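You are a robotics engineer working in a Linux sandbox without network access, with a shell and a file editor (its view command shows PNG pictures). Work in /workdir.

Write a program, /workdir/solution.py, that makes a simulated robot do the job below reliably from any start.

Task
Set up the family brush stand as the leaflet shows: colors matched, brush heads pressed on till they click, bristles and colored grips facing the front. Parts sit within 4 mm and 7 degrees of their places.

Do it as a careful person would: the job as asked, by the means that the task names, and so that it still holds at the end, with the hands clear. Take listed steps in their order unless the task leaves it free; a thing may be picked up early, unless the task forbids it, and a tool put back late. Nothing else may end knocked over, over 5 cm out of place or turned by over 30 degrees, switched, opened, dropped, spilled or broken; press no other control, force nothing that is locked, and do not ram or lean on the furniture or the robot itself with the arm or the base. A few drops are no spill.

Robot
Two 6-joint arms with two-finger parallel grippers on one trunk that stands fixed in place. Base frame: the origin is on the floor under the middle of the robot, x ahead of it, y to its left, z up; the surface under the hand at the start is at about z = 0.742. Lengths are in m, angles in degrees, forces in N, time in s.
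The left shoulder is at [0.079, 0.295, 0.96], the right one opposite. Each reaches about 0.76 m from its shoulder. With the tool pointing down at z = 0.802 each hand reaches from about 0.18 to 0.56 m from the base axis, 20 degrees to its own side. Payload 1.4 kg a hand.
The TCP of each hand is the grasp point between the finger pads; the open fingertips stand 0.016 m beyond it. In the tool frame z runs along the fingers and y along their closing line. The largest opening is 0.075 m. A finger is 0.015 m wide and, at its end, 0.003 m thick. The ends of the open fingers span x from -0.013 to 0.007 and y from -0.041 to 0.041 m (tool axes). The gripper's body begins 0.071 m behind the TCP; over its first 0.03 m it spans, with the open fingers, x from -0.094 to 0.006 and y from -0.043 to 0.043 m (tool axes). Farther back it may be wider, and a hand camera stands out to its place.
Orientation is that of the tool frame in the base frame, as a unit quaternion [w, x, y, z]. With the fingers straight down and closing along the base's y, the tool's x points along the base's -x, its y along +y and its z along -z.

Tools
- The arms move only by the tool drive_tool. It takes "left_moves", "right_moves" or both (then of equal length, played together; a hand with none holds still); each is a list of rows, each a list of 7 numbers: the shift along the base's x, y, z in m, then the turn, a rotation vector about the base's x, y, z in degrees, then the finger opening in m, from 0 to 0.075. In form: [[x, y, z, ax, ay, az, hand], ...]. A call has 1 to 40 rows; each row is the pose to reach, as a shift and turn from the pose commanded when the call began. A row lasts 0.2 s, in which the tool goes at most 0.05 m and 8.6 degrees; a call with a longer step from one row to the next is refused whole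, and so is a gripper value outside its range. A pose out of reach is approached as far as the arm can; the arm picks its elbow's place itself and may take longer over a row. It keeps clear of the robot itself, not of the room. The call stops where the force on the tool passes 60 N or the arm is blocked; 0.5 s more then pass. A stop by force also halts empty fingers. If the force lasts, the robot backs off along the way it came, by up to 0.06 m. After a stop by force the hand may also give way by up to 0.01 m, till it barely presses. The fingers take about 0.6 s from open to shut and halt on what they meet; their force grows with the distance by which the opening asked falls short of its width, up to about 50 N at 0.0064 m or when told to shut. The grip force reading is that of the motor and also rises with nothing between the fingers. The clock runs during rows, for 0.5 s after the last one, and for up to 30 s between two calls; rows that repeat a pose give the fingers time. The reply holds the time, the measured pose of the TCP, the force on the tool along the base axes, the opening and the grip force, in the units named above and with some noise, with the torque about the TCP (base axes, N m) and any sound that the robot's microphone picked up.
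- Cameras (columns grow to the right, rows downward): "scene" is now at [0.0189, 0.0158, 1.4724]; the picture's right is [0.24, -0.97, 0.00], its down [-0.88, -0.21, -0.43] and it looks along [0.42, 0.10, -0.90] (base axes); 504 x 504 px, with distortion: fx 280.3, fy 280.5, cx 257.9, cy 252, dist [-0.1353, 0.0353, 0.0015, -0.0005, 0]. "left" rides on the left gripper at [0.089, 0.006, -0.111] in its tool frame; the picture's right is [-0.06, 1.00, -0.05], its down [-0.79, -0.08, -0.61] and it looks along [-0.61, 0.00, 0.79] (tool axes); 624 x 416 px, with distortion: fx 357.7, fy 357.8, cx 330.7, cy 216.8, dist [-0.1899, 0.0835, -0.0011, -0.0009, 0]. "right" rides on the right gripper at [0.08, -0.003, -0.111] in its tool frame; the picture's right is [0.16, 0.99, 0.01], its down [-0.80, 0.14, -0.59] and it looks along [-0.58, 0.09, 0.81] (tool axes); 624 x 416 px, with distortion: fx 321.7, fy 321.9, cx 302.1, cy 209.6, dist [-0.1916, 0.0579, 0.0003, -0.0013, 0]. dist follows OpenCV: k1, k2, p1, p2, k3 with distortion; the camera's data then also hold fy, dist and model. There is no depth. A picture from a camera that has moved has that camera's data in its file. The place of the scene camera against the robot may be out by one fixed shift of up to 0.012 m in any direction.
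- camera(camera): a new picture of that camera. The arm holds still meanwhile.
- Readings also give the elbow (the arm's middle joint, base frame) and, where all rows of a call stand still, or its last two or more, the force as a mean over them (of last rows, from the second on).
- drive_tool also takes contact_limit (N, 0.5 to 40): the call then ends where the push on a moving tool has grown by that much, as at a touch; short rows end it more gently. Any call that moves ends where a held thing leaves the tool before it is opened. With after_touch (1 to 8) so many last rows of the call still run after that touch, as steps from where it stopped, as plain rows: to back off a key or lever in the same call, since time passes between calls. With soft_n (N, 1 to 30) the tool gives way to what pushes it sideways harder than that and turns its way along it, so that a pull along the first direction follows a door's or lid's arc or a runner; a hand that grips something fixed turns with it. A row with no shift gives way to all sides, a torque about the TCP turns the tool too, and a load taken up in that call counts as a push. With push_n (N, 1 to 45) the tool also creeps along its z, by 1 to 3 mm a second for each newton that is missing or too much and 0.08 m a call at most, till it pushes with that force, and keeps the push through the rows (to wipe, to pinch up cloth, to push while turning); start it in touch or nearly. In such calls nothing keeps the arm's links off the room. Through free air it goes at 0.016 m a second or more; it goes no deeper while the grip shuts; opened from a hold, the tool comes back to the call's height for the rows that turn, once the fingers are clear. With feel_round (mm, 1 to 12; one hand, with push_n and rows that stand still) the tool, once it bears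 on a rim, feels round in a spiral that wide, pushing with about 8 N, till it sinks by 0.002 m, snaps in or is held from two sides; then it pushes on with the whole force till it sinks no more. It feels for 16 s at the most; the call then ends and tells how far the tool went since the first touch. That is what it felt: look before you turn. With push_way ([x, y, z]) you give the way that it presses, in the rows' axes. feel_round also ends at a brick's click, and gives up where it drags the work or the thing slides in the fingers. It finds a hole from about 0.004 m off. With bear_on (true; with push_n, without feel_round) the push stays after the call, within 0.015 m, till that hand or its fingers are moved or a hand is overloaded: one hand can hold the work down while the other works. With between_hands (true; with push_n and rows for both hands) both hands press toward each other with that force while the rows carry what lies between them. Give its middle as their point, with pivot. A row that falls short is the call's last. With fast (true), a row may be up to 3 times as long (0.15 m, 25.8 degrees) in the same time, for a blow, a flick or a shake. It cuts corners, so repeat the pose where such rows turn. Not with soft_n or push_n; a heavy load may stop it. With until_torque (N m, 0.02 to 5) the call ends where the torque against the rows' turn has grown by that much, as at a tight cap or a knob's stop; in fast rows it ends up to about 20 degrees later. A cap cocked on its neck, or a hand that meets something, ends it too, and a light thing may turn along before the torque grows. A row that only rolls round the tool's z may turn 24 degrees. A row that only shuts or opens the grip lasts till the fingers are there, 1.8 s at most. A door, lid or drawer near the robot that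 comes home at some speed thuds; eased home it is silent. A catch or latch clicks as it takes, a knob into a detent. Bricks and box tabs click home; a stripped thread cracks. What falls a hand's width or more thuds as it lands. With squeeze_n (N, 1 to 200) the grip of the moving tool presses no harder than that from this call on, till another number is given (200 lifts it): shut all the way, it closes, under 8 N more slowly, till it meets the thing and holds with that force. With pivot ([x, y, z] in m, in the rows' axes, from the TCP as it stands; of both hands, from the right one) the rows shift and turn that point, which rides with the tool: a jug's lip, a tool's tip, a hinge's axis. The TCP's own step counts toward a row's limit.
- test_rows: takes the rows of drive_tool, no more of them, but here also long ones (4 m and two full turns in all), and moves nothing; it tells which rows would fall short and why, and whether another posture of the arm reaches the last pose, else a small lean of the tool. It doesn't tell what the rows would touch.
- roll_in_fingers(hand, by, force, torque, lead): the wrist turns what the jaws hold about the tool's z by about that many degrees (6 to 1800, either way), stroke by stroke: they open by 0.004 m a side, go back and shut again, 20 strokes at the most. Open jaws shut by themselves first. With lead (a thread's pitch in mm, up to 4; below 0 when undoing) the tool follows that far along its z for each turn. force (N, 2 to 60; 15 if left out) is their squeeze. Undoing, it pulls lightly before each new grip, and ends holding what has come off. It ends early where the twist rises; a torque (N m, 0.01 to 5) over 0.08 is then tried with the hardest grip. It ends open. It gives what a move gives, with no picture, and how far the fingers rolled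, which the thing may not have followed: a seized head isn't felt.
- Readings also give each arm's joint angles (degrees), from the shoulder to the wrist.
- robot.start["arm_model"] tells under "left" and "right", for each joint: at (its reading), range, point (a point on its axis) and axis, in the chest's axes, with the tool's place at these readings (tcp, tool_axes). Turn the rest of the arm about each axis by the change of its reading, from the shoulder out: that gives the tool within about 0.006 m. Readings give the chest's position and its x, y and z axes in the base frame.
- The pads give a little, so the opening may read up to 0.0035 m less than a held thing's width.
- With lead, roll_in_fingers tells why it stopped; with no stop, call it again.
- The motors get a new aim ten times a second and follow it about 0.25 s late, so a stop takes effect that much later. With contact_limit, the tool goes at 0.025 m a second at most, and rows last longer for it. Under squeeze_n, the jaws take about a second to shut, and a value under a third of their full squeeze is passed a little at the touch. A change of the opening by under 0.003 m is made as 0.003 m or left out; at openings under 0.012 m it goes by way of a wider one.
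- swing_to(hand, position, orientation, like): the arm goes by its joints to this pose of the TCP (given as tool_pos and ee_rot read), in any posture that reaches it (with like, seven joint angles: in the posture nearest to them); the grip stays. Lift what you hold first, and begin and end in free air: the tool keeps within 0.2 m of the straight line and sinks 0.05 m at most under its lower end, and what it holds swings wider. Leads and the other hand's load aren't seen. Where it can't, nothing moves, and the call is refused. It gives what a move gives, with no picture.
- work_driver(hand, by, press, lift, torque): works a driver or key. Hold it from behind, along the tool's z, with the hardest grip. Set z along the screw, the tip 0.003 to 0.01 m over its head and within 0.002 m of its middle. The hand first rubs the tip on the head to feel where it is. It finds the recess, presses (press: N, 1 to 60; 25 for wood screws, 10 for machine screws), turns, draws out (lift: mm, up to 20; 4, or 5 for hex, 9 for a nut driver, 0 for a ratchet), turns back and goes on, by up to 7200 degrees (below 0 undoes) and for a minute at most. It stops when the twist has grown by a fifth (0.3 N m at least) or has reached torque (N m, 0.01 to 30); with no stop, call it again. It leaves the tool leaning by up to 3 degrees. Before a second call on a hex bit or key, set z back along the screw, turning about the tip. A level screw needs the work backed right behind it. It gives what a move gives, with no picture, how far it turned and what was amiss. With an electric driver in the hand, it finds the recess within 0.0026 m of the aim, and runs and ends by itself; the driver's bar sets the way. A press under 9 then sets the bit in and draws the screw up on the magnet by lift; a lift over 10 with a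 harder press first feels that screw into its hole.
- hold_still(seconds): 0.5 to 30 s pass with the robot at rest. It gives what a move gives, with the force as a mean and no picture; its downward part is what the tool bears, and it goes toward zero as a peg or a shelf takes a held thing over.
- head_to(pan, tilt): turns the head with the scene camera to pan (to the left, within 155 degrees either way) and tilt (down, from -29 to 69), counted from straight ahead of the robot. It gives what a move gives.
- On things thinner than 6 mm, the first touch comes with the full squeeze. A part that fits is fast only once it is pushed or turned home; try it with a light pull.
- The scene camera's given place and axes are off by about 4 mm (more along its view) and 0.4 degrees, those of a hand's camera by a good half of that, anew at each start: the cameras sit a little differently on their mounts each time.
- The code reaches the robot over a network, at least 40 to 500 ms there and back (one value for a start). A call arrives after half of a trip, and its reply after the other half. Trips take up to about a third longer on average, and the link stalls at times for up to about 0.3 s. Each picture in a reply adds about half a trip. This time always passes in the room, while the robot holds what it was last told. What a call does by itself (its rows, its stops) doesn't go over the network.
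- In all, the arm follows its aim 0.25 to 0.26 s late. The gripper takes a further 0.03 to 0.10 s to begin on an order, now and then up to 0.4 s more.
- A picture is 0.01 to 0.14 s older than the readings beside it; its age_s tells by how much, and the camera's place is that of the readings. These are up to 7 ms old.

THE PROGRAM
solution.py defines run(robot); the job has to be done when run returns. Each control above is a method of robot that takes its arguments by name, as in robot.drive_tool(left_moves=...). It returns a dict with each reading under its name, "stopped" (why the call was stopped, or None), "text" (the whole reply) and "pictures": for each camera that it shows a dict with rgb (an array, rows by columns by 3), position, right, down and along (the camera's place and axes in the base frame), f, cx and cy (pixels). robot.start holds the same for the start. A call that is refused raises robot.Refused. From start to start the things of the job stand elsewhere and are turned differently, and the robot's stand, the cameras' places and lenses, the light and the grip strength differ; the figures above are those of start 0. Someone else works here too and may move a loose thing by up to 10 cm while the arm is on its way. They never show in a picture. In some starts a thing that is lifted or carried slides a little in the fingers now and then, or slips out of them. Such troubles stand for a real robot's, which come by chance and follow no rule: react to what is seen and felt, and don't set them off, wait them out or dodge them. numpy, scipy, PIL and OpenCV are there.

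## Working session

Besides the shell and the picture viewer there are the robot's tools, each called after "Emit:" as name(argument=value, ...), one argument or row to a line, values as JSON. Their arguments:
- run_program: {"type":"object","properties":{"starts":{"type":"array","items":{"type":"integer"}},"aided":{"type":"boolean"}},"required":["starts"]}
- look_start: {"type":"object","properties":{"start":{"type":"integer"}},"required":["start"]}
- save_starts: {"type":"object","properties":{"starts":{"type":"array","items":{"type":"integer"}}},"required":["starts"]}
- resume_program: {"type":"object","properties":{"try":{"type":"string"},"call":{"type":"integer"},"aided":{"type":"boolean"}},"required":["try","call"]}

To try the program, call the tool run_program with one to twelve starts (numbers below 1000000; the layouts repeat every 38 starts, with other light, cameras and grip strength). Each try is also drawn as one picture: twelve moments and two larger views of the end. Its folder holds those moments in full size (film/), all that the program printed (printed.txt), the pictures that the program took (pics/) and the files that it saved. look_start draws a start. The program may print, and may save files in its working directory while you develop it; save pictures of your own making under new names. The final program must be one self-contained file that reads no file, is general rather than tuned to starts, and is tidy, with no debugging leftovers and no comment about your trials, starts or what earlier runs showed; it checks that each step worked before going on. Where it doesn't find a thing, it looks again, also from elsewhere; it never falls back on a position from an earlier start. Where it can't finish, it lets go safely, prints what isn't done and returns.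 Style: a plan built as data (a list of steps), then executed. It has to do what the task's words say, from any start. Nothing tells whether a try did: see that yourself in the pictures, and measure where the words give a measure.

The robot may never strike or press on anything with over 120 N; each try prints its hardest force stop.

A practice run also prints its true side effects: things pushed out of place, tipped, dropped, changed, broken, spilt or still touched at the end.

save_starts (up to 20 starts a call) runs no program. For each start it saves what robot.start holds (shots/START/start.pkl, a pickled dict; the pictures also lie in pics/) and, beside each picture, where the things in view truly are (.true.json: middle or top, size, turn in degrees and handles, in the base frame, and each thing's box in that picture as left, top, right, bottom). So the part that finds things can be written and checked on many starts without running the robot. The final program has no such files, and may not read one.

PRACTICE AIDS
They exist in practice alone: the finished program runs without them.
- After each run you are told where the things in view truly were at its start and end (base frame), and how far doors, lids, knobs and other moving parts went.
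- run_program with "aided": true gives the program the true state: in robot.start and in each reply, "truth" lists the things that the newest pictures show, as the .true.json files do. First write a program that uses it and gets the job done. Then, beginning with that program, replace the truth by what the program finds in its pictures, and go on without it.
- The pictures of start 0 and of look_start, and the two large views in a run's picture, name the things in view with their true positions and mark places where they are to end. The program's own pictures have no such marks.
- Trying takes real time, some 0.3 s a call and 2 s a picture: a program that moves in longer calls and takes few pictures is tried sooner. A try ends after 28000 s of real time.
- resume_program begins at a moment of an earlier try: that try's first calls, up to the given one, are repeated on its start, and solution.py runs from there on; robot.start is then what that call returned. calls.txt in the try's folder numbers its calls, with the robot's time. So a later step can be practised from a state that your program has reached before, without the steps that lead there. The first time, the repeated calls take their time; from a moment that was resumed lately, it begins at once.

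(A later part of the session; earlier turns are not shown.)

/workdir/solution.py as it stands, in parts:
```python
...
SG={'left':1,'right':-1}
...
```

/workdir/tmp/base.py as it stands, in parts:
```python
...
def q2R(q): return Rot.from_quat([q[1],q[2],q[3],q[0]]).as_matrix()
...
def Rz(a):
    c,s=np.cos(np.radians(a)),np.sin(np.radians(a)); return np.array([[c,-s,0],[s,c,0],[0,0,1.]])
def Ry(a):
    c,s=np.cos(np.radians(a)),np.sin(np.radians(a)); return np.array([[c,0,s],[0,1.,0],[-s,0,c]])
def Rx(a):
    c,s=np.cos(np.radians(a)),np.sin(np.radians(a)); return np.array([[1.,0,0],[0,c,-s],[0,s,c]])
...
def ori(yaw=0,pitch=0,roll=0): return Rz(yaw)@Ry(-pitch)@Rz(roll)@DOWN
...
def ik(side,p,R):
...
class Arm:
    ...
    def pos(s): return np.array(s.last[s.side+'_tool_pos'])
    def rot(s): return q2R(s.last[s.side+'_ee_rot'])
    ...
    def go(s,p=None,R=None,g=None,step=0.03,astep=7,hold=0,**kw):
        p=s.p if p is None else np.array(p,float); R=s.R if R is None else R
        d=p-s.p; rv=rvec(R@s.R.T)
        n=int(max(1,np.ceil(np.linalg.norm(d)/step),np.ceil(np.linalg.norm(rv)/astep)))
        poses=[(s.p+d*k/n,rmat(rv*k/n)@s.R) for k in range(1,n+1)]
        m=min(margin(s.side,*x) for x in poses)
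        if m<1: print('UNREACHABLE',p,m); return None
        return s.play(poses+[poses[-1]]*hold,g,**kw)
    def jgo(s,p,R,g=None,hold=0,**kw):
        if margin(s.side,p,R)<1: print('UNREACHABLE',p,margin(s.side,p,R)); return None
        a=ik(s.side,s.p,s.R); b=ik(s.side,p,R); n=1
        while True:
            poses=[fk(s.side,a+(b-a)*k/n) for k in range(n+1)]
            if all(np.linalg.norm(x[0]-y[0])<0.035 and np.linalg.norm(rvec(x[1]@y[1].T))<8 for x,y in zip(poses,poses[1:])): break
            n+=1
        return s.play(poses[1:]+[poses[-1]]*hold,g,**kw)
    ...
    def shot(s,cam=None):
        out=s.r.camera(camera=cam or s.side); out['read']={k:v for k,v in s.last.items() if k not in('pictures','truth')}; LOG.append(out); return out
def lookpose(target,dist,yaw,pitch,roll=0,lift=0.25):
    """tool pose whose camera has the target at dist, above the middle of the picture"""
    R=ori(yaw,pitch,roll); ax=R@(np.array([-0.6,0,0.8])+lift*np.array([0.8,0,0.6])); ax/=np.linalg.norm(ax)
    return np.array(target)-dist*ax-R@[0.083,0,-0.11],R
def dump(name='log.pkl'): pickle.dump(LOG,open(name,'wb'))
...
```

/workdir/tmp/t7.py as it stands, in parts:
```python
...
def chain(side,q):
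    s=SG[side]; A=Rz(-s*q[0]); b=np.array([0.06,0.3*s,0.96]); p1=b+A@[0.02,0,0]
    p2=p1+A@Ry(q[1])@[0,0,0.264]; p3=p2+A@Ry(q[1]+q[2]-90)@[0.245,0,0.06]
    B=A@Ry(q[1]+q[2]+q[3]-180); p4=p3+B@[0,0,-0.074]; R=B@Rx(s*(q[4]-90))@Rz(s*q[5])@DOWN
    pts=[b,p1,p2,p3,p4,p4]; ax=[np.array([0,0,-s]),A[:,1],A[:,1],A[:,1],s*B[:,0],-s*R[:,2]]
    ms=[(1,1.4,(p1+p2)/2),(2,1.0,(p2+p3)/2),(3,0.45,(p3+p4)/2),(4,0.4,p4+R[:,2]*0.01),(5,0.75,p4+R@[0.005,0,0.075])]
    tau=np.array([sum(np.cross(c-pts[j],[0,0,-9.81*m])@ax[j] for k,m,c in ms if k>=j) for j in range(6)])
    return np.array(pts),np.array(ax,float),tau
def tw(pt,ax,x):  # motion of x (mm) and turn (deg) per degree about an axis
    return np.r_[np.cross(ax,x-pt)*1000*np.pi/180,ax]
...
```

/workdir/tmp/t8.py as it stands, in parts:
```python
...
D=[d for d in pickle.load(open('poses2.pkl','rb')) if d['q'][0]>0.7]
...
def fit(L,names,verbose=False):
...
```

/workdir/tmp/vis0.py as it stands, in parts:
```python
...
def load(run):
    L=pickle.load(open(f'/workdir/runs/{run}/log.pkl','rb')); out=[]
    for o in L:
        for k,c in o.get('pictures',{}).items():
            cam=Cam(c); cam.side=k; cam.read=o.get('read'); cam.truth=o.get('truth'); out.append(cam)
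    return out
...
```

```bash
cd /workdir; cat tmp/t4.py; cat tmp/t5.py; cat tmp/t7.py; cat tmp/t8.py; cat tmp/mont.py; cat tmp/crop.py
```

```text
from vis1 import *
C=[]
for run in ('006_start0','006_start5','006_start9','006_start11'):
    L=[c for c in load(run) if c.side!='scene']
    st=[t for t in L[0].truth if 'stand' in t['name']][0]
    M={s:gripmask([c for c in L if c.side==s]) for s in SG}
    for c in L: c.Ro=Rz(st['yaw']); c.po=np.array([*st['centre'][:2],st['foot_top_z'][0]]); c.mask=M[c.side]; c.run=run
    C+=L
g=dict(G0); S=stand(g)
for c in C:
    coarse(c,c.Ro,c.po,g,c.mask); c.q=fitcam(c,S,c.Ro,c.po,(8,6,4,3),mask=c.mask)
keys=[k for k in g if k not in('La','top','y','sy','cy')]
for it in range(8):
    use=sorted(C,key=lambda c:-c.q[0]*c.q[2])[:100:2]
    A=np.zeros((len(keys),)*2); b=np.zeros(len(keys)); Ss=[stand({**g,k:g[k]+0.1}) for k in keys]
    for c in use:
        def res(S,R,p):
            _,u,n,_,J=outline(c,S,c.Ro,c.po,px=2,R=R,p=p,hide=False); e=np.zeros(len(c.m))
            for j in set(c.J):
                a=c.J==j; i=cKDTree(u[J==j]).query(c.m[a])[1]; e[a]=((u[J==j][i]-c.m[a])*n[J==j][i]).sum(1)
            return e
        e=res(S,c.R,c.p); Jg=np.array([(res(s,c.R,c.p)-e)/0.1 for s in Ss]).T
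        Jc=np.array([(res(S,rmat(x[3:]*.2)@c.R,c.p+x[:3]/1000)-e)/0.1 for x in np.eye(6)*0.1]).T
        w=1/(1+(e/(1.0 if it<3 else 0.5))**2)*(np.abs(Jg).max(1)<4)*(np.abs(Jc).max(1)<5); w=np.sqrt(w)
        Jg*=w[:,None]; Jc*=w[:,None]; e=e*w
        Q=np.linalg.qr(Jc)[0]; Jg-=Q@(Q.T@Jg); A+=Jg.T@Jg; b+=Jg.T@e
    d=-np.linalg.solve(A+np.eye(len(keys))*1,b)
    for k,x in zip(keys,d): g[k]+=1.5*x
    S=stand(g); print({k:round(float(v),2) for k,v in g.items()})
    for c in C: c.q=fitcam(c,S,c.Ro,c.po,(4,3,2) if it<3 else (3,1.5),mask=c.mask)
    print(np.median([c.q for c in C],0))
pickle.dump((g,[(c.R,c.p) for c in C]),open('stand.pkl','wb'))
ims=[draw(c,outline(c,S,c.Ro,c.po)[1],3)[::-1,::-1][500:1100,200:1700] for c in use[:30:10]]
cv2.imwrite('a.png',np.vstack(ims))
from vis1 import *
g=dict(y=0,sy=0,cy=0,x0=-112,x1=-60,x2=-8,ro=18.1,ri=14.6,H=24,top=42,sx=40,sa=12.45,sb=25.5,sh=10.6,cx=104,co=32,ci=28.6,ch=2,rc=6.5,fil=5,fb=6.4,La=145,Lb=45)
S=stand(g); poses=pickle.load(open('stand.pkl','rb'))[1]; k=0; D=[]
for run in ('006_start0','006_start5','006_start9','006_start11'):
    L=[c for c in load(run) if c.side!='scene']
    st=[t for t in L[0].truth if 'stand' in t['name']][0]
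    M={s:gripmask([c for c in L if c.side==s]) for s in SG}
    Ro=Rz(st['yaw']); po=np.array([*st['centre'][:2],st['foot_top_z'][0]])
    for c in L:
        c.R,c.p=poses[k]; k+=1
        q=fitcam(c,S,Ro,po,(3,2,1.5),mask=M[c.side],prior=(0.1,30))
        s=c.side; p=np.array(c.read[s+'_tool_pos']); R=q2R(c.read[s+'_ee_rot'])
        D.append(dict(run=run,side=s,q=q,R=c.R,p=c.p,R0=c.R0,p0=c.p0,tp=p,tR=R,read=c.read,Ro=Ro,po=po,m=c.m))
pickle.dump(D,open('poses.pkl','wb'))
from vis1 import *
import sys
D=pickle.load(open('poses.pkl','rb'))
g=dict(y=0,sy=0,cy=0,x0=-112,x1=-60,x2=-8,ro=18.1,ri=14.6,H=24,top=42,sx=40,sa=12.45,sb=25.5,sh=10.6,cx=104,co=32,ci=28.6,ch=2,rc=6.5,fil=5,fb=6.4,La=145,Lb=45)
S=stand(g)
def chain(side,q):
    s=SG[side]; A=Rz(-s*q[0]); b=np.array([0.06,0.3*s,0.96]); p1=b+A@[0.02,0,0]
    p2=p1+A@Ry(q[1])@[0,0,0.264]; p3=p2+A@Ry(q[1]+q[2]-90)@[0.245,0,0.06]
    B=A@Ry(q[1]+q[2]+q[3]-180); p4=p3+B@[0,0,-0.074]; R=B@Rx(s*(q[4]-90))@Rz(s*q[5])@DOWN
    pts=[b,p1,p2,p3,p4,p4]; ax=[np.array([0,0,-s]),A[:,1],A[:,1],A[:,1],s*B[:,0],-s*R[:,2]]
    ms=[(1,1.4,(p1+p2)/2),(2,1.0,(p2+p3)/2),(3,0.45,(p3+p4)/2),(4,0.4,p4+R[:,2]*0.01),(5,0.75,p4+R@[0.005,0,0.075])]
    tau=np.array([sum(np.cross(c-pts[j],[0,0,-9.81*m])@ax[j] for k,m,c in ms if k>=j) for j in range(6)])
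    return np.array(pts),np.array(ax,float),tau
def tw(pt,ax,x):  # motion of x (mm) and turn (deg) per degree about an axis
    return np.r_[np.cross(ax,x-pt)*1000*np.pi/180,ax]
if __name__=='__main__':
  import vis0
  k=0
  for run in ('006_start0','006_start5','006_start9','006_start11'):
    for c in [c for c in load(run) if c.side!='scene']:
        d=D[k]; k+=1; c.R,c.p=d['R'],d['p']
        P,u,n,K,J=outline(c,S,d['Ro'],d['po']); W=P@d['Ro'].T+d['po']
        i=cKDTree(d['m']).query(u)[0]<0.8
        Jm=np.array([((c.proj(W,rmat(x[3:])@c.R,c.p+x[:3]/1000)-u)*n).sum(1)[i]/0.01 for x in np.eye(6)*0.01]).T
        d['info']=Jm.T@Jm/0.9**2
        d['y']=np.r_[(d['p']-d['p0'])*1000,rvec(d['R']@d['R0'].T)]
        d['qq']=ik(d['side'],d['tp'],d['tR'])
        if d['qq'] is None: d['qq']=jq(d['read'],d['side'])
        cm=d['read']['cmd']; qc=ik(d['side'],cm[1],cm[2]); d['dir']=np.sign(qc-d['qq'])
  pickle.dump(D,open('poses2.pkl','wb'))
from t7 import *
D=[d for d in pickle.load(open('poses2.pkl','rb')) if d['q'][0]>0.7]
def cols(d):
    pts,ax,tau=chain(d['side'],d['qq']); x=d['p0']; C={}
    J=np.array([tw(p,a,x) for p,a in zip(pts,ax)]).T
    C['off']=(J,[2]*6)
    C['sag']=((J*tau)[:,1:],[1]*5)
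    C['gsign']=((J*np.tanh(tau/0.05))[:,1:],[1]*5)
    C['dir']=(J*d['dir'],[1]*6)
    C['baserot']=(np.array([tw(pts[0],a,x) for a in np.eye(3)[:2]]).T,[2]*2)
    C['basepos']=(np.eye(6)[:,:3],[5]*3)
    C['cam']=(np.c_[np.r_[d['tR'],np.zeros((3,3))],np.r_[np.zeros((3,3)),d['tR']]],[2.5]*3+[0.3]*3)
    C['camrot']=(np.r_[np.zeros((3,3)),d['tR']],[2]*3)
    C['gain']=(J*(d['qq']-[30,20,90,50,90,0])/60,[1]*6)
    C['sin']=(np.c_[J*np.sin(np.radians(d['qq'])),J*np.cos(np.radians(d['qq']))],[1]*12)
    r=np.cross(ax[1],[0,0,1.])
    C['lean']=(np.c_[tw(pts[0],r,x),tw(pts[0],ax[1],x)],[1]*2)
    C['len']=(np.array([np.r_[v/np.linalg.norm(v),0,0,0] for v in (pts[2]-pts[1],pts[3]-pts[2],pts[4]-pts[3])]).T,[3]*3)
    C['stand']=(np.c_[np.eye(6)[:,:3],tw(d['po'],np.array([0,0,1.]),x)],[.3,.3,.3,.3])
    return C
def fit(L,names,verbose=False):
    A=0;b=0;rows=[]
    for d in L:
        C=cols(d); H=np.hstack([C[n][0] for n in names]); sg=np.concatenate([C[n][1] for n in names])
        W=d['info']; A=A+H.T@W@H; b=b+H.T@W@d['y']; rows.append(H)
    A=A+np.diag(1/sg**2); x=np.linalg.solve(A,b)
    r=np.array([d['y']-H@x for d,H in zip(L,rows)]); chi=np.array([e@d['info']@e for d,e in zip(L,r)])
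    if verbose:
        k=0; sd=np.sqrt(np.diag(np.linalg.inv(A)))
        for n in names: m=len(C[n][1]); print('    ',n,x[k:k+m].round(2),'+-',sd[k:k+m].round(2)); k+=m
    return np.median(chi),r
if __name__=='__main__':
  G=[[d for d in D if d['run']==r and d['side']==s] for r in ('006_start0','006_start5','006_start9','006_start11') for s in SG]
  base=['stand','cam']
  for names in (['off'],['off','sag'],['off','baserot','basepos'],['off','sag','baserot','basepos'],['off','sag','baserot','basepos','dir'],['off','sag','baserot','basepos','gsign'],['off','sag','baserot','basepos','gain'],['off','sag','baserot','basepos','sin'],['off','sag','baserot','basepos','len'],['off','sag','baserot','basepos','camrot']):
    print(names,[round(fit(L,base+names)[0],1) for L in G])
  for L in G:
    print(L[0]['run'],L[0]['side'],len(L)); c,r=fit(L,base+['off','sag','baserot','basepos'],True); print('   rms',r.std(0).round(2))
import cv2, numpy as np, glob, sys
def mont(fs,out,cols=2,flip=True,scale=1):
    ims=[]
    for f in fs:
        im=cv2.imread(f)
        if flip and 'scene' not in f: im=im[::-1,::-1].copy()
        if im.shape[:2]!=(416,624):
            im=cv2.resize(im,(416,416)); im=np.hstack([im,np.zeros((416,208,3),np.uint8)])
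        im=cv2.resize(im,None,fx=scale,fy=scale,interpolation=cv2.INTER_CUBIC if scale>1 else cv2.INTER_AREA)
        cv2.putText(im,f.split('/')[-1][:-4],(5,18),0,0.6,(0,255,255),2); ims.append(im)
    while len(ims)%cols: ims.append(ims[0]*0)
    cv2.imwrite(out,np.vstack([np.hstack(ims[r:r+cols]) for r in range(0,len(ims),cols)]))
if __name__=='__main__':
    d=sys.argv[1]; a,b=int(sys.argv[2]),int(sys.argv[3])
    fs=[f for f in sorted(glob.glob(d+'/pics/*.png')) if not f.split('/')[-1].startswith('000')]
    print(len(fs))
    mont(fs[a:b],'tmp/a.png',int(sys.argv[4]) if len(sys.argv)>4 else 2,scale=float(sys.argv[5]) if len(sys.argv)>5 else 1)
import cv2, numpy as np, sys
def crop(f,x0,y0,w,h,s,flip=True):
    im=cv2.imread(f)
    if flip: im=im[::-1,::-1]
    return cv2.resize(im[y0:y0+h,x0:x0+w],None,fx=s,fy=s,interpolation=cv2.INTER_CUBIC)
```

View /workdir/start0/pics/000_scene.png

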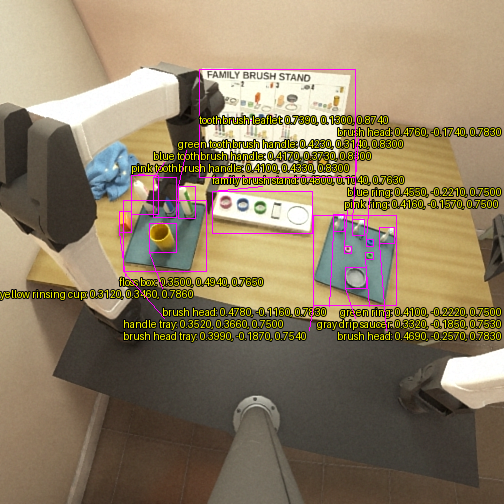

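```bash
cd /workdir; python3 tmp/mont.py runs/005_start0 0 12 3 1; cat solution.py | sed -n '/^def run/,$p'; cd tmp; cat > t9.py <<'E'
from t8 import *
G=[[d for d in D if d['run']==r and d['side']==s] for r in ('006_start0','006_start5','006_start9','006_start11') for s in SG]
base=['stand','cam']
for L in G:
    print(L[0]['run'],L[0]['side'],len(L)); c,r=fit(L,base+['off','sag','baserot','basepos','dir'],True); print('   rms',r.std(0).round(2),c)
E
python3 t9.py
```

```text
19
def run(robot):
    A={s:Arm(robot,s) for s in SG}
    T=things(robot.start)
    st=T['family brush stand'][0]; sc=np.array(st['centre'])
    hs=[np.array(t['centre']) for t in robot.start['truth'] if 'brush handle' in t['name']]
    rng=np.random.default_rng(int(sc[0]*1000))
    def safe(p,R):
        for l in ([0,0,0.016],[0,0.04,0.016],[0,-0.04,0.016],[0.1,0,-0.1],[-0.1,0.08,-0.07],[-0.1,-0.08,-0.07],[0,0.08,-0.07],[0,-0.08,-0.07]):
            x=p+R@l
            if x[2]<0.86 or x[0]>sc[0]+0.12 or x[0]<0.14: return False
            if x[2]<0.95 and min(np.linalg.norm(x[:2]-h[:2]) for h in hs)<0.11: return False
        return True
    for s in SG:
        A[s].go(A[s].p+[0,0,max(0,0.99-A[s].p[2])],ori(0,10))
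        A[s].jgo([0.3,0.42*SG[s],1.02],ori(20*SG[s],25))
    robot.head_to(pan=3,tilt=55); A['left'].shot('scene')
    for s in SG:
        a=A[s]; n=0; tries=0
        while n<24 and tries<200000:
            tries+=1
            az=np.degrees(np.arctan2(sc[1]-0.3*SG[s],sc[0]-0.06))
            p,R=lookpose(sc+Rz(st['yaw'])@[rng.uniform(-0.06,0.0),0,0],rng.uniform(0.22,0.42),az+rng.uniform(-60,60),rng.uniform(-15,50),rng.uniform(-30,30),lift=rng.uniform(0.15,0.4))
            if margin(s,p,R)<4: continue
            q0=ik(s,a.p,a.R); q1=ik(s,p,R)
            if not all(safe(*fk(s,q0+(q1-q0)*t)) for t in np.linspace(0,1,12)): continue
            a.jgo(p,R,hold=4); a.shot(); n+=1
            if n%4==0:
                a.go(a.p+rng.normal(size=3)*0.004,rmat(rng.normal(size=3)*1.5)@a.R,hold=2); a.shot()
        a.go(a.p+[0,0,max(0,0.98-a.p[2])])
        a.jgo([0.3,0.42*SG[s],1.02],ori(20*SG[s],25))
    dump()
006_start0 left 25
     stand [ 0.05 -0.01 -0.06 -0.09] +- [0.3  0.3  0.3  0.27]
     cam [-2.61  3.54 -6.89  0.12  0.54 -0.51] +- [0.14 0.68 0.56 0.03 0.02 0.28]
     off [-0.54  0.07  0.5   3.51 -0.51 -0.13] +- [0.27 0.15 0.12 0.04 0.02 0.29]
     sag [ 0.03  0.03 -0.69 -1.42  1.41] +- [0.01 0.02 0.06 0.2  0.92]
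     baserot [ 0.2 -1.2] +- [0.05 0.1 ]
     basepos [ 13.55  -2.27 -16.03] +- [1.   1.99 0.64]
     dir [-0.16 -0.06  0.01  0.01 -0.07 -0.08] +- [0.   0.01 0.   0.   0.   0.01]
   rms [1.54 1.15 1.4  0.17 0.3  0.12] 56.45472310015603
006_start0 right 26
     stand [ 0.01  0.01 -0.01  0.03] +- [0.3  0.3  0.3  0.25]
     cam [-1.5   0.95 -2.2  -0.41  0.2  -0.03] +- [0.18 0.64 0.47 0.03 0.03 0.29]
     off [-0.65  1.6  -0.58  2.44 -0.56  0.53] +- [0.26 0.15 0.11 0.04 0.01 0.29]
     sag [-0.01  0.03 -0.15  0.12  2.7 ] +- [0.   0.01 0.04 0.13 0.88]
     baserot [-0.23 -1.51] +- [0.07 0.08]
     basepos [ 3.9   2.09 -2.43] +- [1.83 1.9  0.72]
     dir [-0.09 -0.05  0.01 -0.   -0.07 -0.06] +- [0.   0.   0.   0.   0.   0.01]
   rms [1.56 0.69 1.19 0.11 0.29 0.14] 35.11397071911962
006_start5 left 29
     stand [ 0.04 -0.01 -0.03 -0.07] +- [0.3  0.3  0.3  0.27]
     cam [-1.08  1.99 -4.58  0.02  0.01 -0.49] +- [0.12 0.61 0.4  0.01 0.02 0.29]
     off [-0.2  -0.82  1.71  2.53 -0.03 -1.05] +- [0.27 0.12 0.08 0.05 0.01 0.29]
     sag [ 0.06 -0.25  0.35  0.21 -0.26] +- [0.   0.02 0.04 0.15 0.9 ]
     baserot [ 0.33 -0.55] +- [0.07 0.1 ]
     basepos [11.69 -3.98 -8.53] +- [1.09 1.69 0.55]
     dir [-0.11 -0.05 -0.01 -0.02 -0.03 -0.03] +- [0.   0.   0.   0.   0.   0.01]
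   rms [1.03 1.08 1.23 0.18 0.26 0.14] 39.60254221126903
006_start5 right 20
     stand [-0.04 -0.01  0.   -0.22] +- [0.3  0.3  0.3  0.26]
     cam [ 1.45 -0.52 -2.59 -0.2   0.23 -0.23] +- [0.17 0.64 0.42 0.02 0.03 0.29]
     off [ 0.14  1.08  0.91 -3.03 -0.1  -1.78] +- [0.26 0.16 0.14 0.04 0.01 0.29]
     sag [ 0.01 -0.15  0.43  0.55  0.22] +- [0.   0.02 0.06 0.13 0.94]
     baserot [-0.08 -1.52] +- [0.07 0.08]
     basepos [-11.74  -2.45   1.11] +- [1.77 1.64 0.7 ]
     dir [-0.14 -0.05 -0.02 -0.04 -0.04 -0.06] +- [0.   0.   0.   0.   0.   0.01]
   rms [1.71 0.96 1.25 0.2  0.2  0.2 ] 30.882569839567573
006_start9 left 30
     stand [ 0.03 -0.   -0.02 -0.15] +- [0.3  0.3  0.3  0.27]
     cam [-0.97 -1.01 -3.74  0.07 -0.09 -0.13] +- [0.13 0.65 0.32 0.01 0.02 0.28]
     off [ 0.69  0.23  0.6   1.79  1.52 -1.54] +- [0.27 0.12 0.07 0.02 0.01 0.28]
     sag [ 0.03 -0.03  0.11  0.23  0.91] +- [0.   0.01 0.04 0.11 0.93]
     baserot [-0.15 -0.76] +- [0.06 0.08]
     basepos [ 9.3  -0.47 -4.52] +- [1.2  1.96 0.46]
     dir [-0.09 -0.06 -0.01 -0.03 -0.02 -0.03] +- [0.   0.   0.   0.   0.   0.01]
   rms [0.9  1.09 1.51 0.2  0.17 0.15] 40.076914790947974
006_start9 right 26
     stand [-0.03 -0.    0.01 -0.19] +- [0.3  0.3  0.3  0.26]
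     cam [ 4.05 -0.15 -2.76  0.04 -0.26 -0.37] +- [0.15 0.65 0.36 0.01 0.02 0.29]
     off [-0.45 -0.    0.54 -2.61 -0.96 -0.19] +- [0.26 0.12 0.1  0.04 0.01 0.29]
     sag [ 0.02 -0.05  0.15 -0.35 -2.13] +- [0.   0.02 0.04 0.12 0.86]
     baserot [-0.25 -0.15] +- [0.06 0.06]
     basepos [-9.71 -1.32  1.79] +- [1.62 1.91 0.53]
     dir [-0.09 -0.06 -0.04 -0.02  0.05 -0.04] +- [0.   0.   0.   0.   0.   0.01]
   rms [1.33 3.35 1.83 0.4  0.26 0.33] 72.10155822819507
006_start11 left 30
     stand [-0.02  0.01 -0.01  0.05] +- [0.3  0.3  0.3  0.27]
     cam [-7.14  2.76 -1.97  0.    0.15 -0.1 ] +- [0.1  0.61 0.36 0.01 0.02 0.29]
     off [ 0.2  -0.94  0.68 -2.32 -0.34  0.71] +- [0.27 0.11 0.1  0.03 0.01 0.29]
     sag [ 0.09 -0.06  0.24 -0.51 -0.84] +- [0.   0.02 0.04 0.13 0.95]
     baserot [ 0.07 -0.24] +- [0.04 0.07]
     basepos [-6.38  1.69 -4.06] +- [1.1  1.71 0.49]
     dir [-0.12 -0.04 -0.02 -0.02 -0.04 -0.06] +- [0.   0.   0.   0.   0.   0.01]
   rms [2.05 1.69 1.63 0.27 0.44 0.13] 79.54977465454849
006_start11 right 26
     stand [ 0.04 -0.    0.01  0.26] +- [0.3  0.3  0.3  0.26]
     cam [ 1.15 -0.67  0.67  0.04 -0.3  -0.2 ] +- [0.14 0.64 0.45 0.02 0.02 0.29]
     off [-0.84  0.47  1.41  2.75 -1.91  0.61] +- [0.26 0.19 0.11 0.03 0.01 0.29]
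     sag [ 0.06 -0.13  0.75  2.44  1.15] +- [0.   0.01 0.04 0.15 0.93]
     baserot [-0.31 -1.6 ] +- [0.09 0.09]
     basepos [10.72 -1.13  1.64] +- [1.78 1.65 0.63]
     dir [-0.1  -0.08 -0.   -0.03 -0.01  0.  ] +- [0.   0.   0.   0.   0.   0.01]
   rms [1.4  0.84 0.84 0.15 0.2  0.15] 54.96517310737953
```

View /workdir/tmp/a.png

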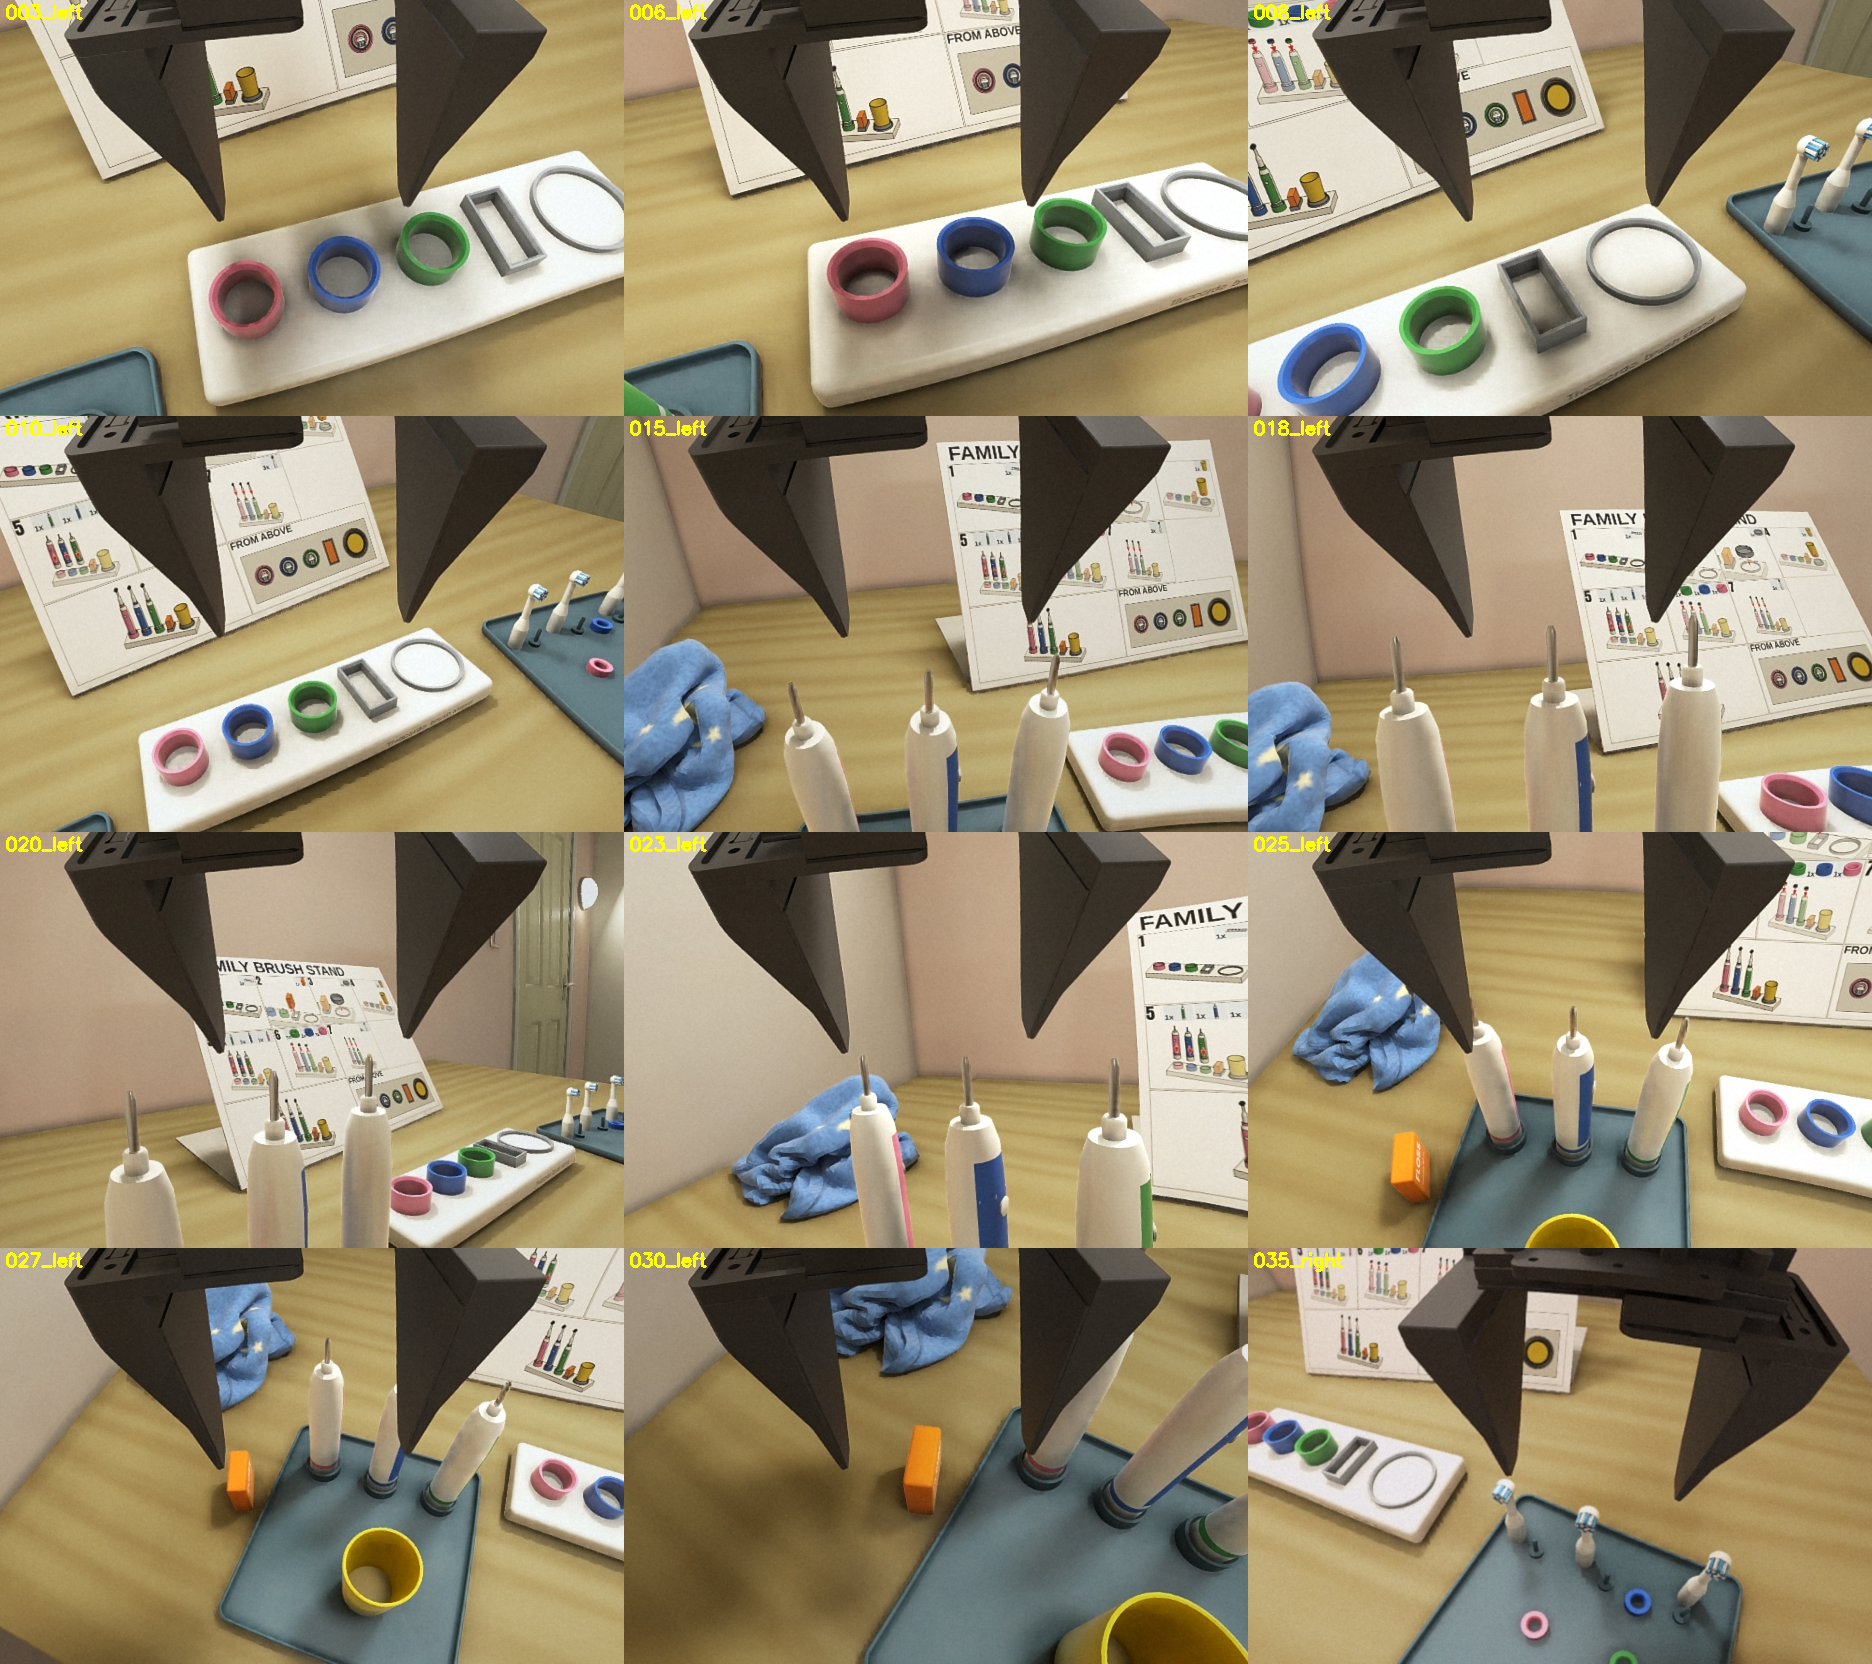

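```bash
cd /workdir/tmp; cat > t9.py <<'E'
import t8
from t8 import *
old=t8.cols
def cols(d):
    if 'C' in d: return d['C']
    C=old(d); pts,ax,tau=chain(d['side'],d['qq']); x=d['p0']; tp=d['tp']
    C['offtcp']=(np.array([tw(tp,a,x) for a in ax]).T,[2]*6)
    for j in range(6):
        C[f'offtcp{j}']=(np.array([tw(tp,ax[j],x)]).T,[2])
        J=tw(pts[j],ax[j],x)[:,None]
        for k in (1,2,3,4,6):
            C[f'h{k}_{j}']=(J*[np.sin(np.radians(k*d['qq'][j])),np.cos(np.radians(k*d['qq'][j]))],[.5,.5])
        C[f'gain{j}']=(J*(d['qq'][j]-[30,20,90,50,90,0][j])/60,[1])
    s=SG[d['side']]; q=d['qq']; A=Rz(-s*q[0]); B=A@Ry(q[1]+q[2]+q[3]-180)
    F=[np.eye(3),A,A@Ry(q[1]),A@Ry(q[1]+q[2]),B,B@Rx(s*(q[4]-90)),d['tR']]
    P=[pts[0],pts[1],pts[2],pts[3],pts[4],pts[4],tp]
    for j in range(7):
        C[f'lt{j}']=(np.r_[F[j],np.zeros((3,3))],[5]*3)
        C[f'lr{j}']=(np.array([tw(P[j],a,x) for a in F[j].T]).T,[2]*3)
    dist=np.linalg.norm(d['po']-d['p']); 
    C['focal']=(np.r_[d['R'][:,2]*((d['po']-d['p'])@d['R'][:,2])*10,0,0,0][:,None],[1])
    C['scale']=(np.r_[(d['po']-d['p'])*10,0,0,0][:,None],[1])
    d['C']=C
    return C
t8.cols=cols
G=[[d for d in D if d['run']==r and d['side']==s] for r in ('006_start0','006_start5','006_start9','006_start11') for s in SG]
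if __name__=='__main__':
  base=['stand','cam','off','dir']
  allk=[k for k in cols(D[0]) if k not in base]
  for it in range(9):
    sc={k:np.mean(np.log([fit(L,base+[k])[0] for L in G])) for k in allk if k not in base}
    o=sorted(sc,key=sc.get)[:5]; print([(k,round(np.exp(sc[k]),1)) for k in o]); base.append(o[0])
E
python3 t9.py; python3 - <<'E'
import json
print(json.load(open('/workdir/shots/0/pics/000_scene.true.json')))
E
```

```text
[('baserot', np.float64(62.5)), ('lr0', np.float64(62.5)), ('h4_1', np.float64(81.3)), ('sin', np.float64(84.2)), ('h3_1', np.float64(85.1))]
[('gsign', np.float64(55.8)), ('h1_0', np.float64(55.8)), ('h2_0', np.float64(56.7)), ('lr3', np.float64(57.1)), ('h1_4', np.float64(58.0))]
[('h1_0', np.float64(49.8)), ('sin', np.float64(49.9)), ('h2_0', np.float64(50.1)), ('h2_4', np.float64(50.6)), ('h1_4', np.float64(50.7))]
[('basepos', np.float64(46.0)), ('lt0', np.float64(46.0)), ('gain4', np.float64(46.7)), ('lt5', np.float64(46.7)), ('lt4', np.float64(47.0))]
[('gain', np.float64(38.9)), ('sin', np.float64(39.8)), ('sag', np.float64(41.2)), ('lr3', np.float64(42.1)), ('lt4', np.float64(42.2))]
[('h6_2', np.float64(36.8)), ('lt4', np.float64(37.4)), ('sag', np.float64(37.4)), ('h4_2', np.float64(37.5)), ('lt2', np.float64(37.5))]
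[('len', np.float64(34.7)), ('sin', np.float64(34.7)), ('lt2', np.float64(35.2)), ('scale', np.float64(35.2)), ('lr1', np.float64(35.3))]
[('sin', np.float64(33.1)), ('h4_0', np.float64(33.3)), ('h1_4', np.float64(33.3)), ('h6_0', np.float64(33.4)), ('lr1', np.float64(33.7))]
[('h6_0', np.float64(31.2)), ('h6_3', np.float64(31.3)), ('h4_5', np.float64(31.4)), ('h3_5', np.float64(31.5)), ('lt1', np.float64(31.6))]
{'time_s': 0.0, 'things': [{'name': 'family brush stand', 'centre': [0.48, 0.104, 0.763], 'size': [0.29, 0.09, 0.042], 'yaw': -88.0, 'tilt': 0, 'foot_top_z': [0.742, 0.784], 'box': [212, 191, 312, 233]}, {'name': 'pink toothbrush handle', 'centre': [0.41, 0.433, 0.83], 'size': [0.028, 0.028, 0.168], 'yaw': 68.0, 'tilt': 0, 'foot_top_z': [0.746, 0.914], 'box': [131, 175, 158, 214]}, {'name': 'pink ring', 'centre': [0.416, -0.157, 0.75], 'size': [0.018, 0.018, 0.008], 'yaw': 30.0, 'tilt': 0, 'foot_top_z': [0.746, 0.754], 'box': [344, 246, 351, 253]}, {'name': 'blue toothbrush handle', 'centre': [0.417, 0.373, 0.83], 'size': [0.028, 0.028, 0.168], 'yaw': 4.0, 'tilt': 0, 'foot_top_z': [0.746, 0.914], 'box': [153, 177, 176, 217]}, {'name': 'blue ring', 'centre': [0.455, -0.221, 0.75], 'size': [0.018, 0.018, 0.008], 'yaw': 125.0, 'tilt': 0, 'foot_top_z': [0.746, 0.754], 'box': [366, 239, 373, 246]}, {'name': 'green toothbrush handle', 'centre': [0.423, 0.314, 0.83], 'size': [0.028, 0.028, 0.168], 'yaw': 24.0, 'tilt': 0, 'foot_top_z': [0.746, 0.914], 'box': [178, 186, 195, 218]}, {'name': 'green ring', 'centre': [0.41, -0.222, 0.75], 'size': [0.018, 0.018, 0.008], 'yaw': -144.0, 'tilt': 0, 'foot_top_z': [0.746, 0.754], 'box': [365, 252, 373, 259]}, {'name': 'floss box', 'centre': [0.35, 0.494, 0.765], 'size': [0.018, 0.044, 0.046], 'yaw': -61.0, 'tilt': 0, 'foot_top_z':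 [0.742, 0.788], 'box': [119, 211, 131, 232]}, {'name': 'gray drip saucer', 'centre': [0.332, -0.185, 0.753], 'size': [0.056, 0.056, 0.015], 'yaw': -151.0, 'tilt': 0, 'foot_top_z': [0.746, 0.761], 'box': [345, 267, 366, 288]}, {'name': 'yellow rinsing cup', 'centre': [0.312, 0.346, 0.786], 'size': [0.055, 0.054, 0.08], 'yaw': 98.0, 'tilt': 0, 'foot_top_z': [0.746, 0.826], 'box': [149, 223, 176, 252]}, {'name': 'brush head', 'centre': [0.478, -0.116, 0.783], 'size': [0.014, 0.017, 0.074], 'yaw': -92.0, 'tilt': 0, 'foot_top_z': [0.746, 0.819], 'box': [333, 214, 344, 231]}, {'name': 'brush head', 'centre': [0.476, -0.174, 0.783], 'size': [0.014, 0.017, 0.074], 'yaw': -89.0, 'tilt': 0, 'foot_top_z': [0.746, 0.819], 'box': [352, 219, 364, 235]}, {'name': 'brush head', 'centre': [0.469, -0.257, 0.783], 'size': [0.014, 0.017, 0.074], 'yaw': -103.0, 'tilt': 0, 'foot_top_z': [0.746, 0.819], 'box': [379, 227, 394, 243]}, {'name': 'handle tray', 'centre': [0.352, 0.366, 0.75], 'size': [0.2, 0.22, 0.016], 'yaw': -84.0, 'tilt': 0, 'foot_top_z': [0.742, 0.758], 'box': [123, 200, 206, 271]}, {'name': 'brush head tray', 'centre': [0.399, -0.187, 0.754], 'size': [0.2, 0.22, 0.024], 'yaw': -98.0, 'tilt': 0, 'foot_top_z': [0.742, 0.766], 'box': [313, 215, 396, 305]}, {'name': 'toothbrush leaflet', 'centre': [0.739, 0.13, 0.874], 'size': [0.42, 0.193, 0.265], 'yaw': -80.0, 'tilt': 0, 'foot_top_z': [0.742, 1.007], 'box': [199, 69, 355, 177]}]}
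```

```bash
cd /workdir/tmp; cat > t10.py <<'E'
from t7 import *
for run in ('006_start0','006_start5','006_start9','006_start11'):
  L=pickle.load(open(f'/workdir/runs/{run}/log.pkl','rb'))
  for s in SG:
    X=[];Y=[];Q=[];G=[]
    for o in L:
        if 'cmd' in o and o['cmd'][0]==s:
            p=np.array(o[s+'_tool_pos']); R=q2R(o[s+'_ee_rot']); q=ik(s,p,R); qc=ik(s,o['cmd'][1],o['cmd'][2])
            if q is None: continue
            pts,ax,tau=chain(s,q); F=np.array(o[s+'_force']); M=np.array(o[s+'_ft_torque'])
            t=np.array([np.cross(p-a,F)@b+M@b for a,b in zip(pts,ax)]); X.append(qc-q); Y.append(t); G.append(tau)
    X=np.array(X);Y=np.array(Y);G=np.array(G)
    print(run,s)
    for j in range(6):
        A=np.c_[np.radians(X[:,j]),np.ones(len(X)),G[:,j]]; c=np.linalg.lstsq(A,Y[:,j],rcond=None)[0]
        print('  ',j,c.round(3),'res',(Y[:,j]-A@c).std().round(3),'err pct',np.percentile(X[:,j],[0,10,30,50,70,90,100]).round(2))
  if run=='006_start5': break
print([o['text'] for o in L if 'cmd' in o][5])
E
python3 t10.py
```

```text
006_start0 left
   0 [-14.461  -0.071   0.   ] res 0.18 err pct [-0.69 -0.45 -0.19  0.06  0.28  0.37  0.55]
   1 [12.12   0.031  0.011] res 0.185 err pct [-1.44 -1.29 -0.91 -0.68  0.74  1.04  1.18]
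   2 [-38.607  -0.262   0.078] res 0.3 err pct [-1.24 -1.04 -0.67  0.54  0.8   1.07  1.39]
   3 [25.847  0.254 -0.178] res 0.307 err pct [-1.34 -1.02 -0.7  -0.5   0.21  0.6   1.72]
   4 [2.081 0.019 0.075] res 0.088 err pct [-1.27 -0.82 -0.62  0.07  0.63  0.82  1.04]
   5 [-2.702 -0.006  0.624] res 0.057 err pct [-1.51 -0.69 -0.43 -0.27  0.51  0.67  0.78]
006_start0 right
   0 [-7.606  0.01   0.   ] res 0.279 err pct [-0.44 -0.31 -0.19 -0.05  0.04  0.22  0.26]
   1 [12.43  -0.11   0.023] res 0.221 err pct [-1.87 -1.39 -1.12 -0.61  1.01  1.5   2.68]
   2 [-32.174  -1.121   0.175] res 0.366 err pct [-3.66 -1.71 -1.1   0.42  0.72  0.99  1.4 ]
   3 [22.026  0.247 -0.271] res 0.437 err pct [-2.4  -1.16 -0.76 -0.38  0.79  1.13  2.24]
   4 [-2.119 -0.015 -0.173] res 0.107 err pct [-1.57 -1.02 -0.81 -0.49  0.72  0.87  0.94]
   5 [-2.424  0.012 -1.139] res 0.074 err pct [-1.5  -0.73 -0.51  0.17  0.51  0.67  2.  ]
006_start5 left
   0 [-7.673  0.003  0.   ] res 0.171 err pct [-1.23 -0.41 -0.24 -0.02  0.25  0.44  0.66]
   1 [11.959  0.011  0.001] res 0.252 err pct [-1.47 -1.16 -0.68  0.18  0.9   1.22  1.9 ]
   2 [-34.752   0.962  -0.179] res 0.286 err pct [-2.07 -1.39 -1.02 -0.47  0.67  1.07  1.43]
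   3 [16.364  0.469 -0.811] res 0.331 err pct [-1.15 -0.95 -0.66 -0.2   0.42  0.95  3.  ]
   4 [ 0.329 -0.002 -0.225] res 0.083 err pct [-1.31 -0.62 -0.4   0.05  0.64  0.75  1.39]
   5 [-2.57   0.002 -1.807] res 0.062 err pct [-1.76 -0.7  -0.53 -0.25  0.56  0.78  1.47]
006_start5 right
   0 [-14.635  -0.04    0.   ] res 0.202 err pct [-0.77 -0.43 -0.22  0.16  0.42  0.57  0.72]
   1 [ 8.617 -0.175  0.029] res 0.251 err pct [-1.69 -1.34 -0.93 -0.61  0.96  1.48  1.75]
   2 [-36.34   -0.288   0.038] res 0.294 err pct [-1.7  -1.61 -1.12  0.36  0.77  0.99  1.09]
   3 [14.284  0.34  -0.518] res 0.441 err pct [-1.75 -1.1  -0.81 -0.51  0.75  1.01  3.05]
   4 [3.766 0.009 0.248] res 0.082 err pct [-1.05 -0.63 -0.4   0.57  0.67  0.78  1.75]
   5 [-2.439 -0.013 -1.101] res 0.06 err pct [-1.64 -0.75 -0.55  0.32  0.63  0.78  1.51]
time_s: 15.8
left_tool_pos: [0.4104, 0.0766, 0.8887]
left_ee_rot: [0.152, 0.607, 0.778, -0.061]
left_force: [-2.1, 1.7, -0.4]
left_mean force: [-2.46, 1.02, -0.49]
left_ft_torque: [0.02, 0.03, 0.06]
left_finger_gap: 0.075
left_finger_force: 0.1
left_joint angles: [33.2, 25.4, 0.0, 94.0, 43.6, 81.7, -41.5]
left_elbow: [0.1711, 0.227, 1.1991]
right_tool_pos: [0.2986, -0.4207, 1.0213]
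right_ee_rot: [0.206, 0.172, 0.963, -0.038]
right_force: [1.9, -0.2, 1.1]
right_mean force: [1.38, -0.27, 1.18]
right_ft_torque: [0.01, 0.02, -0.03]
right_finger_gap: 0.075
right_finger_force: 0.1
right_joint angles: [-27.5, -13.0, 0.0, 107.3, 61.7, 87.1, -6.7]
right_elbow: [0.025, -0.282, 1.2169]
left joints allow a turn about the tool's z of: [70.0, -170.0]
chest position: [-0.0, 0.0001, 0.9599]
chest axes: [[1.0, 0.0, 0.0], [0.0, 1.0, 0.0], [0.0, 0.0, 1.0]]
head pan, tilt: [3.0, 55.0]
```

```bash
cd /workdir; cat > tmp/e1.py <<'E'
import sys
def run(robot):
    sys.stdout=open('out.txt','w')
    A={s:Arm(robot,s) for s in SG}; L,Rr=A['left'],A['right']
    for s in SG:
        A[s].go(A[s].p+[0,0,max(0,0.99-A[s].p[2])],ori(0,10))
        A[s].jgo([0.3,0.42*SG[s],1.02],ori(20*SG[s],25))
    L.jgo([0.38,0.08,0.95],ori(-30,20),g=0.04,hold=3)
    c=L.pos()-L.rot()[:,2]*0.09
    for yaw,pitch,d in ((90,52,0.3),(70,50,0.28),(100,30,0.3),(50,60,0.3)):
        p,R=lookpose(c,d,yaw,pitch,lift=0.3)
        if Rr.jgo(p,R,hold=3): Rr.shot()
    p,R=lookpose(c,0.3,90,52,lift=0.3); Rr.jgo(p,R,hold=3)
    for roll in (45,90,-45,-90):
        L.jgo([0.38,0.08,0.95],ori(-30,20,roll),hold=3); Rr.shot()
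    robot.head_to(pan=10,tilt=60); L.shot('scene')
    Rr.jgo([0.3,-0.42,1.02],ori(-20,25))
    for g in (0.075,0.06,0.045,0.03,0.018,0.007,0.0):
        L.jgo([0.38,0.08,0.95],ori(-30,20,0),g=g,hold=5); L.shot()
    for pitch in (0,30):
        print('pitch',pitch)
        L.jgo([0.36,0.09,0.80],ori(-35,pitch),hold=2)
        L.go(L.p-[0,0,0.06],contact_limit=4)
        print(L.last['text'][-600:])
        L.p=L.pos(); L.R=L.rot()
        for k in range(10):
            o=L.go(L.p-[0,0,0.004],hold=3); print('     ',o['left_mean force'],o['left_ft_torque'])
            if o['stopped'] or o['left_force'][2]>40: break
        for k in range(k):
            o=L.go(L.p+[0,0,0.004],hold=3); print('     ',o['left_mean force'],o['left_ft_torque'])
        L.go(L.p+[0,0,0.05])
    dump(); sys.stdout.flush()
E
cat tmp/base.py tmp/e1.py > solution.py
```

```text
(no output)
```

Emit:
run_program(
  starts=[0],
  aided=true,
)

```text
start 0: the program ran to its end; ended at 142 s after 81 calls; force stops 0; side effects: none; picture: runs/007_start0/film.png
truly, at the start (base frame, m): family brush stand middle [0.48, 0.104, 0.763], turned -88.0 degrees; pink toothbrush handle middle [0.41, 0.433, 0.83], turned 68.0 degrees; pink ring middle [0.416, -0.157, 0.75], turned 30.0 degrees; blue toothbrush handle middle [0.417, 0.373, 0.83], turned 4.0 degrees; blue ring middle [0.455, -0.221, 0.75], turned 125.0 degrees; green toothbrush handle middle [0.423, 0.314, 0.83], turned 24.0 degrees; green ring middle [0.41, -0.222, 0.75], turned -144.0 degrees; floss box middle [0.35, 0.494, 0.765], turned -61.0 degrees; gray drip saucer middle [0.332, -0.185, 0.753], turned -151.0 degrees; yellow rinsing cup middle [0.312, 0.346, 0.786], turned 98.0 degrees; brush head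 middle [0.478, -0.116, 0.783], turned -92.0 degrees; brush head middle [0.476, -0.174, 0.783], turned -89.0 degrees; brush head middle [0.469, -0.257, 0.783], turned -103.0 degrees; handle tray middle [0.352, 0.366, 0.75], turned -84.0 degrees; brush head tray middle [0.399, -0.187, 0.754], turned -98.0 degrees; toothbrush leaflet middle [0.739, 0.13, 0.874], turned -80.0 degrees
truly, at the end (base frame, m): family brush stand middle [0.48, 0.104, 0.763], turned -88.0 degrees; pink toothbrush handle middle [0.41, 0.433, 0.83], turned 68.0 degrees; pink ring middle [0.416, -0.157, 0.75], turned 30.0 degrees; blue toothbrush handle middle [0.417, 0.373, 0.83], turned 4.0 degrees; blue ring middle [0.455, -0.221, 0.75], turned 125.0 degrees; green toothbrush handle middle [0.423, 0.314, 0.83], turned 24.0 degrees; green ring middle [0.41, -0.222, 0.75], turned -144.0 degrees; gray drip saucer middle [0.332, -0.185, 0.753], turned -151.0 degrees; yellow rinsing cup middle [0.312, 0.346, 0.786], turned 98.0 degrees; brush head middle [0.478, -0.116, 0.783], turned -92.0 degrees; brush head middle [0.476, -0.174, 0.783], turned -89.0 degrees; brush head middle [0.469, -0.257, 0.783], turned -103.0 degrees; handle tray middle [0.352, 0.366, 0.75], turned -84.0 degrees; brush head tray middle [0.399, -0.187, 0.754], turned -98.0 degrees; toothbrush leaflet middle [0.739, 0.13, 0.874], turned -80.0 degrees
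```

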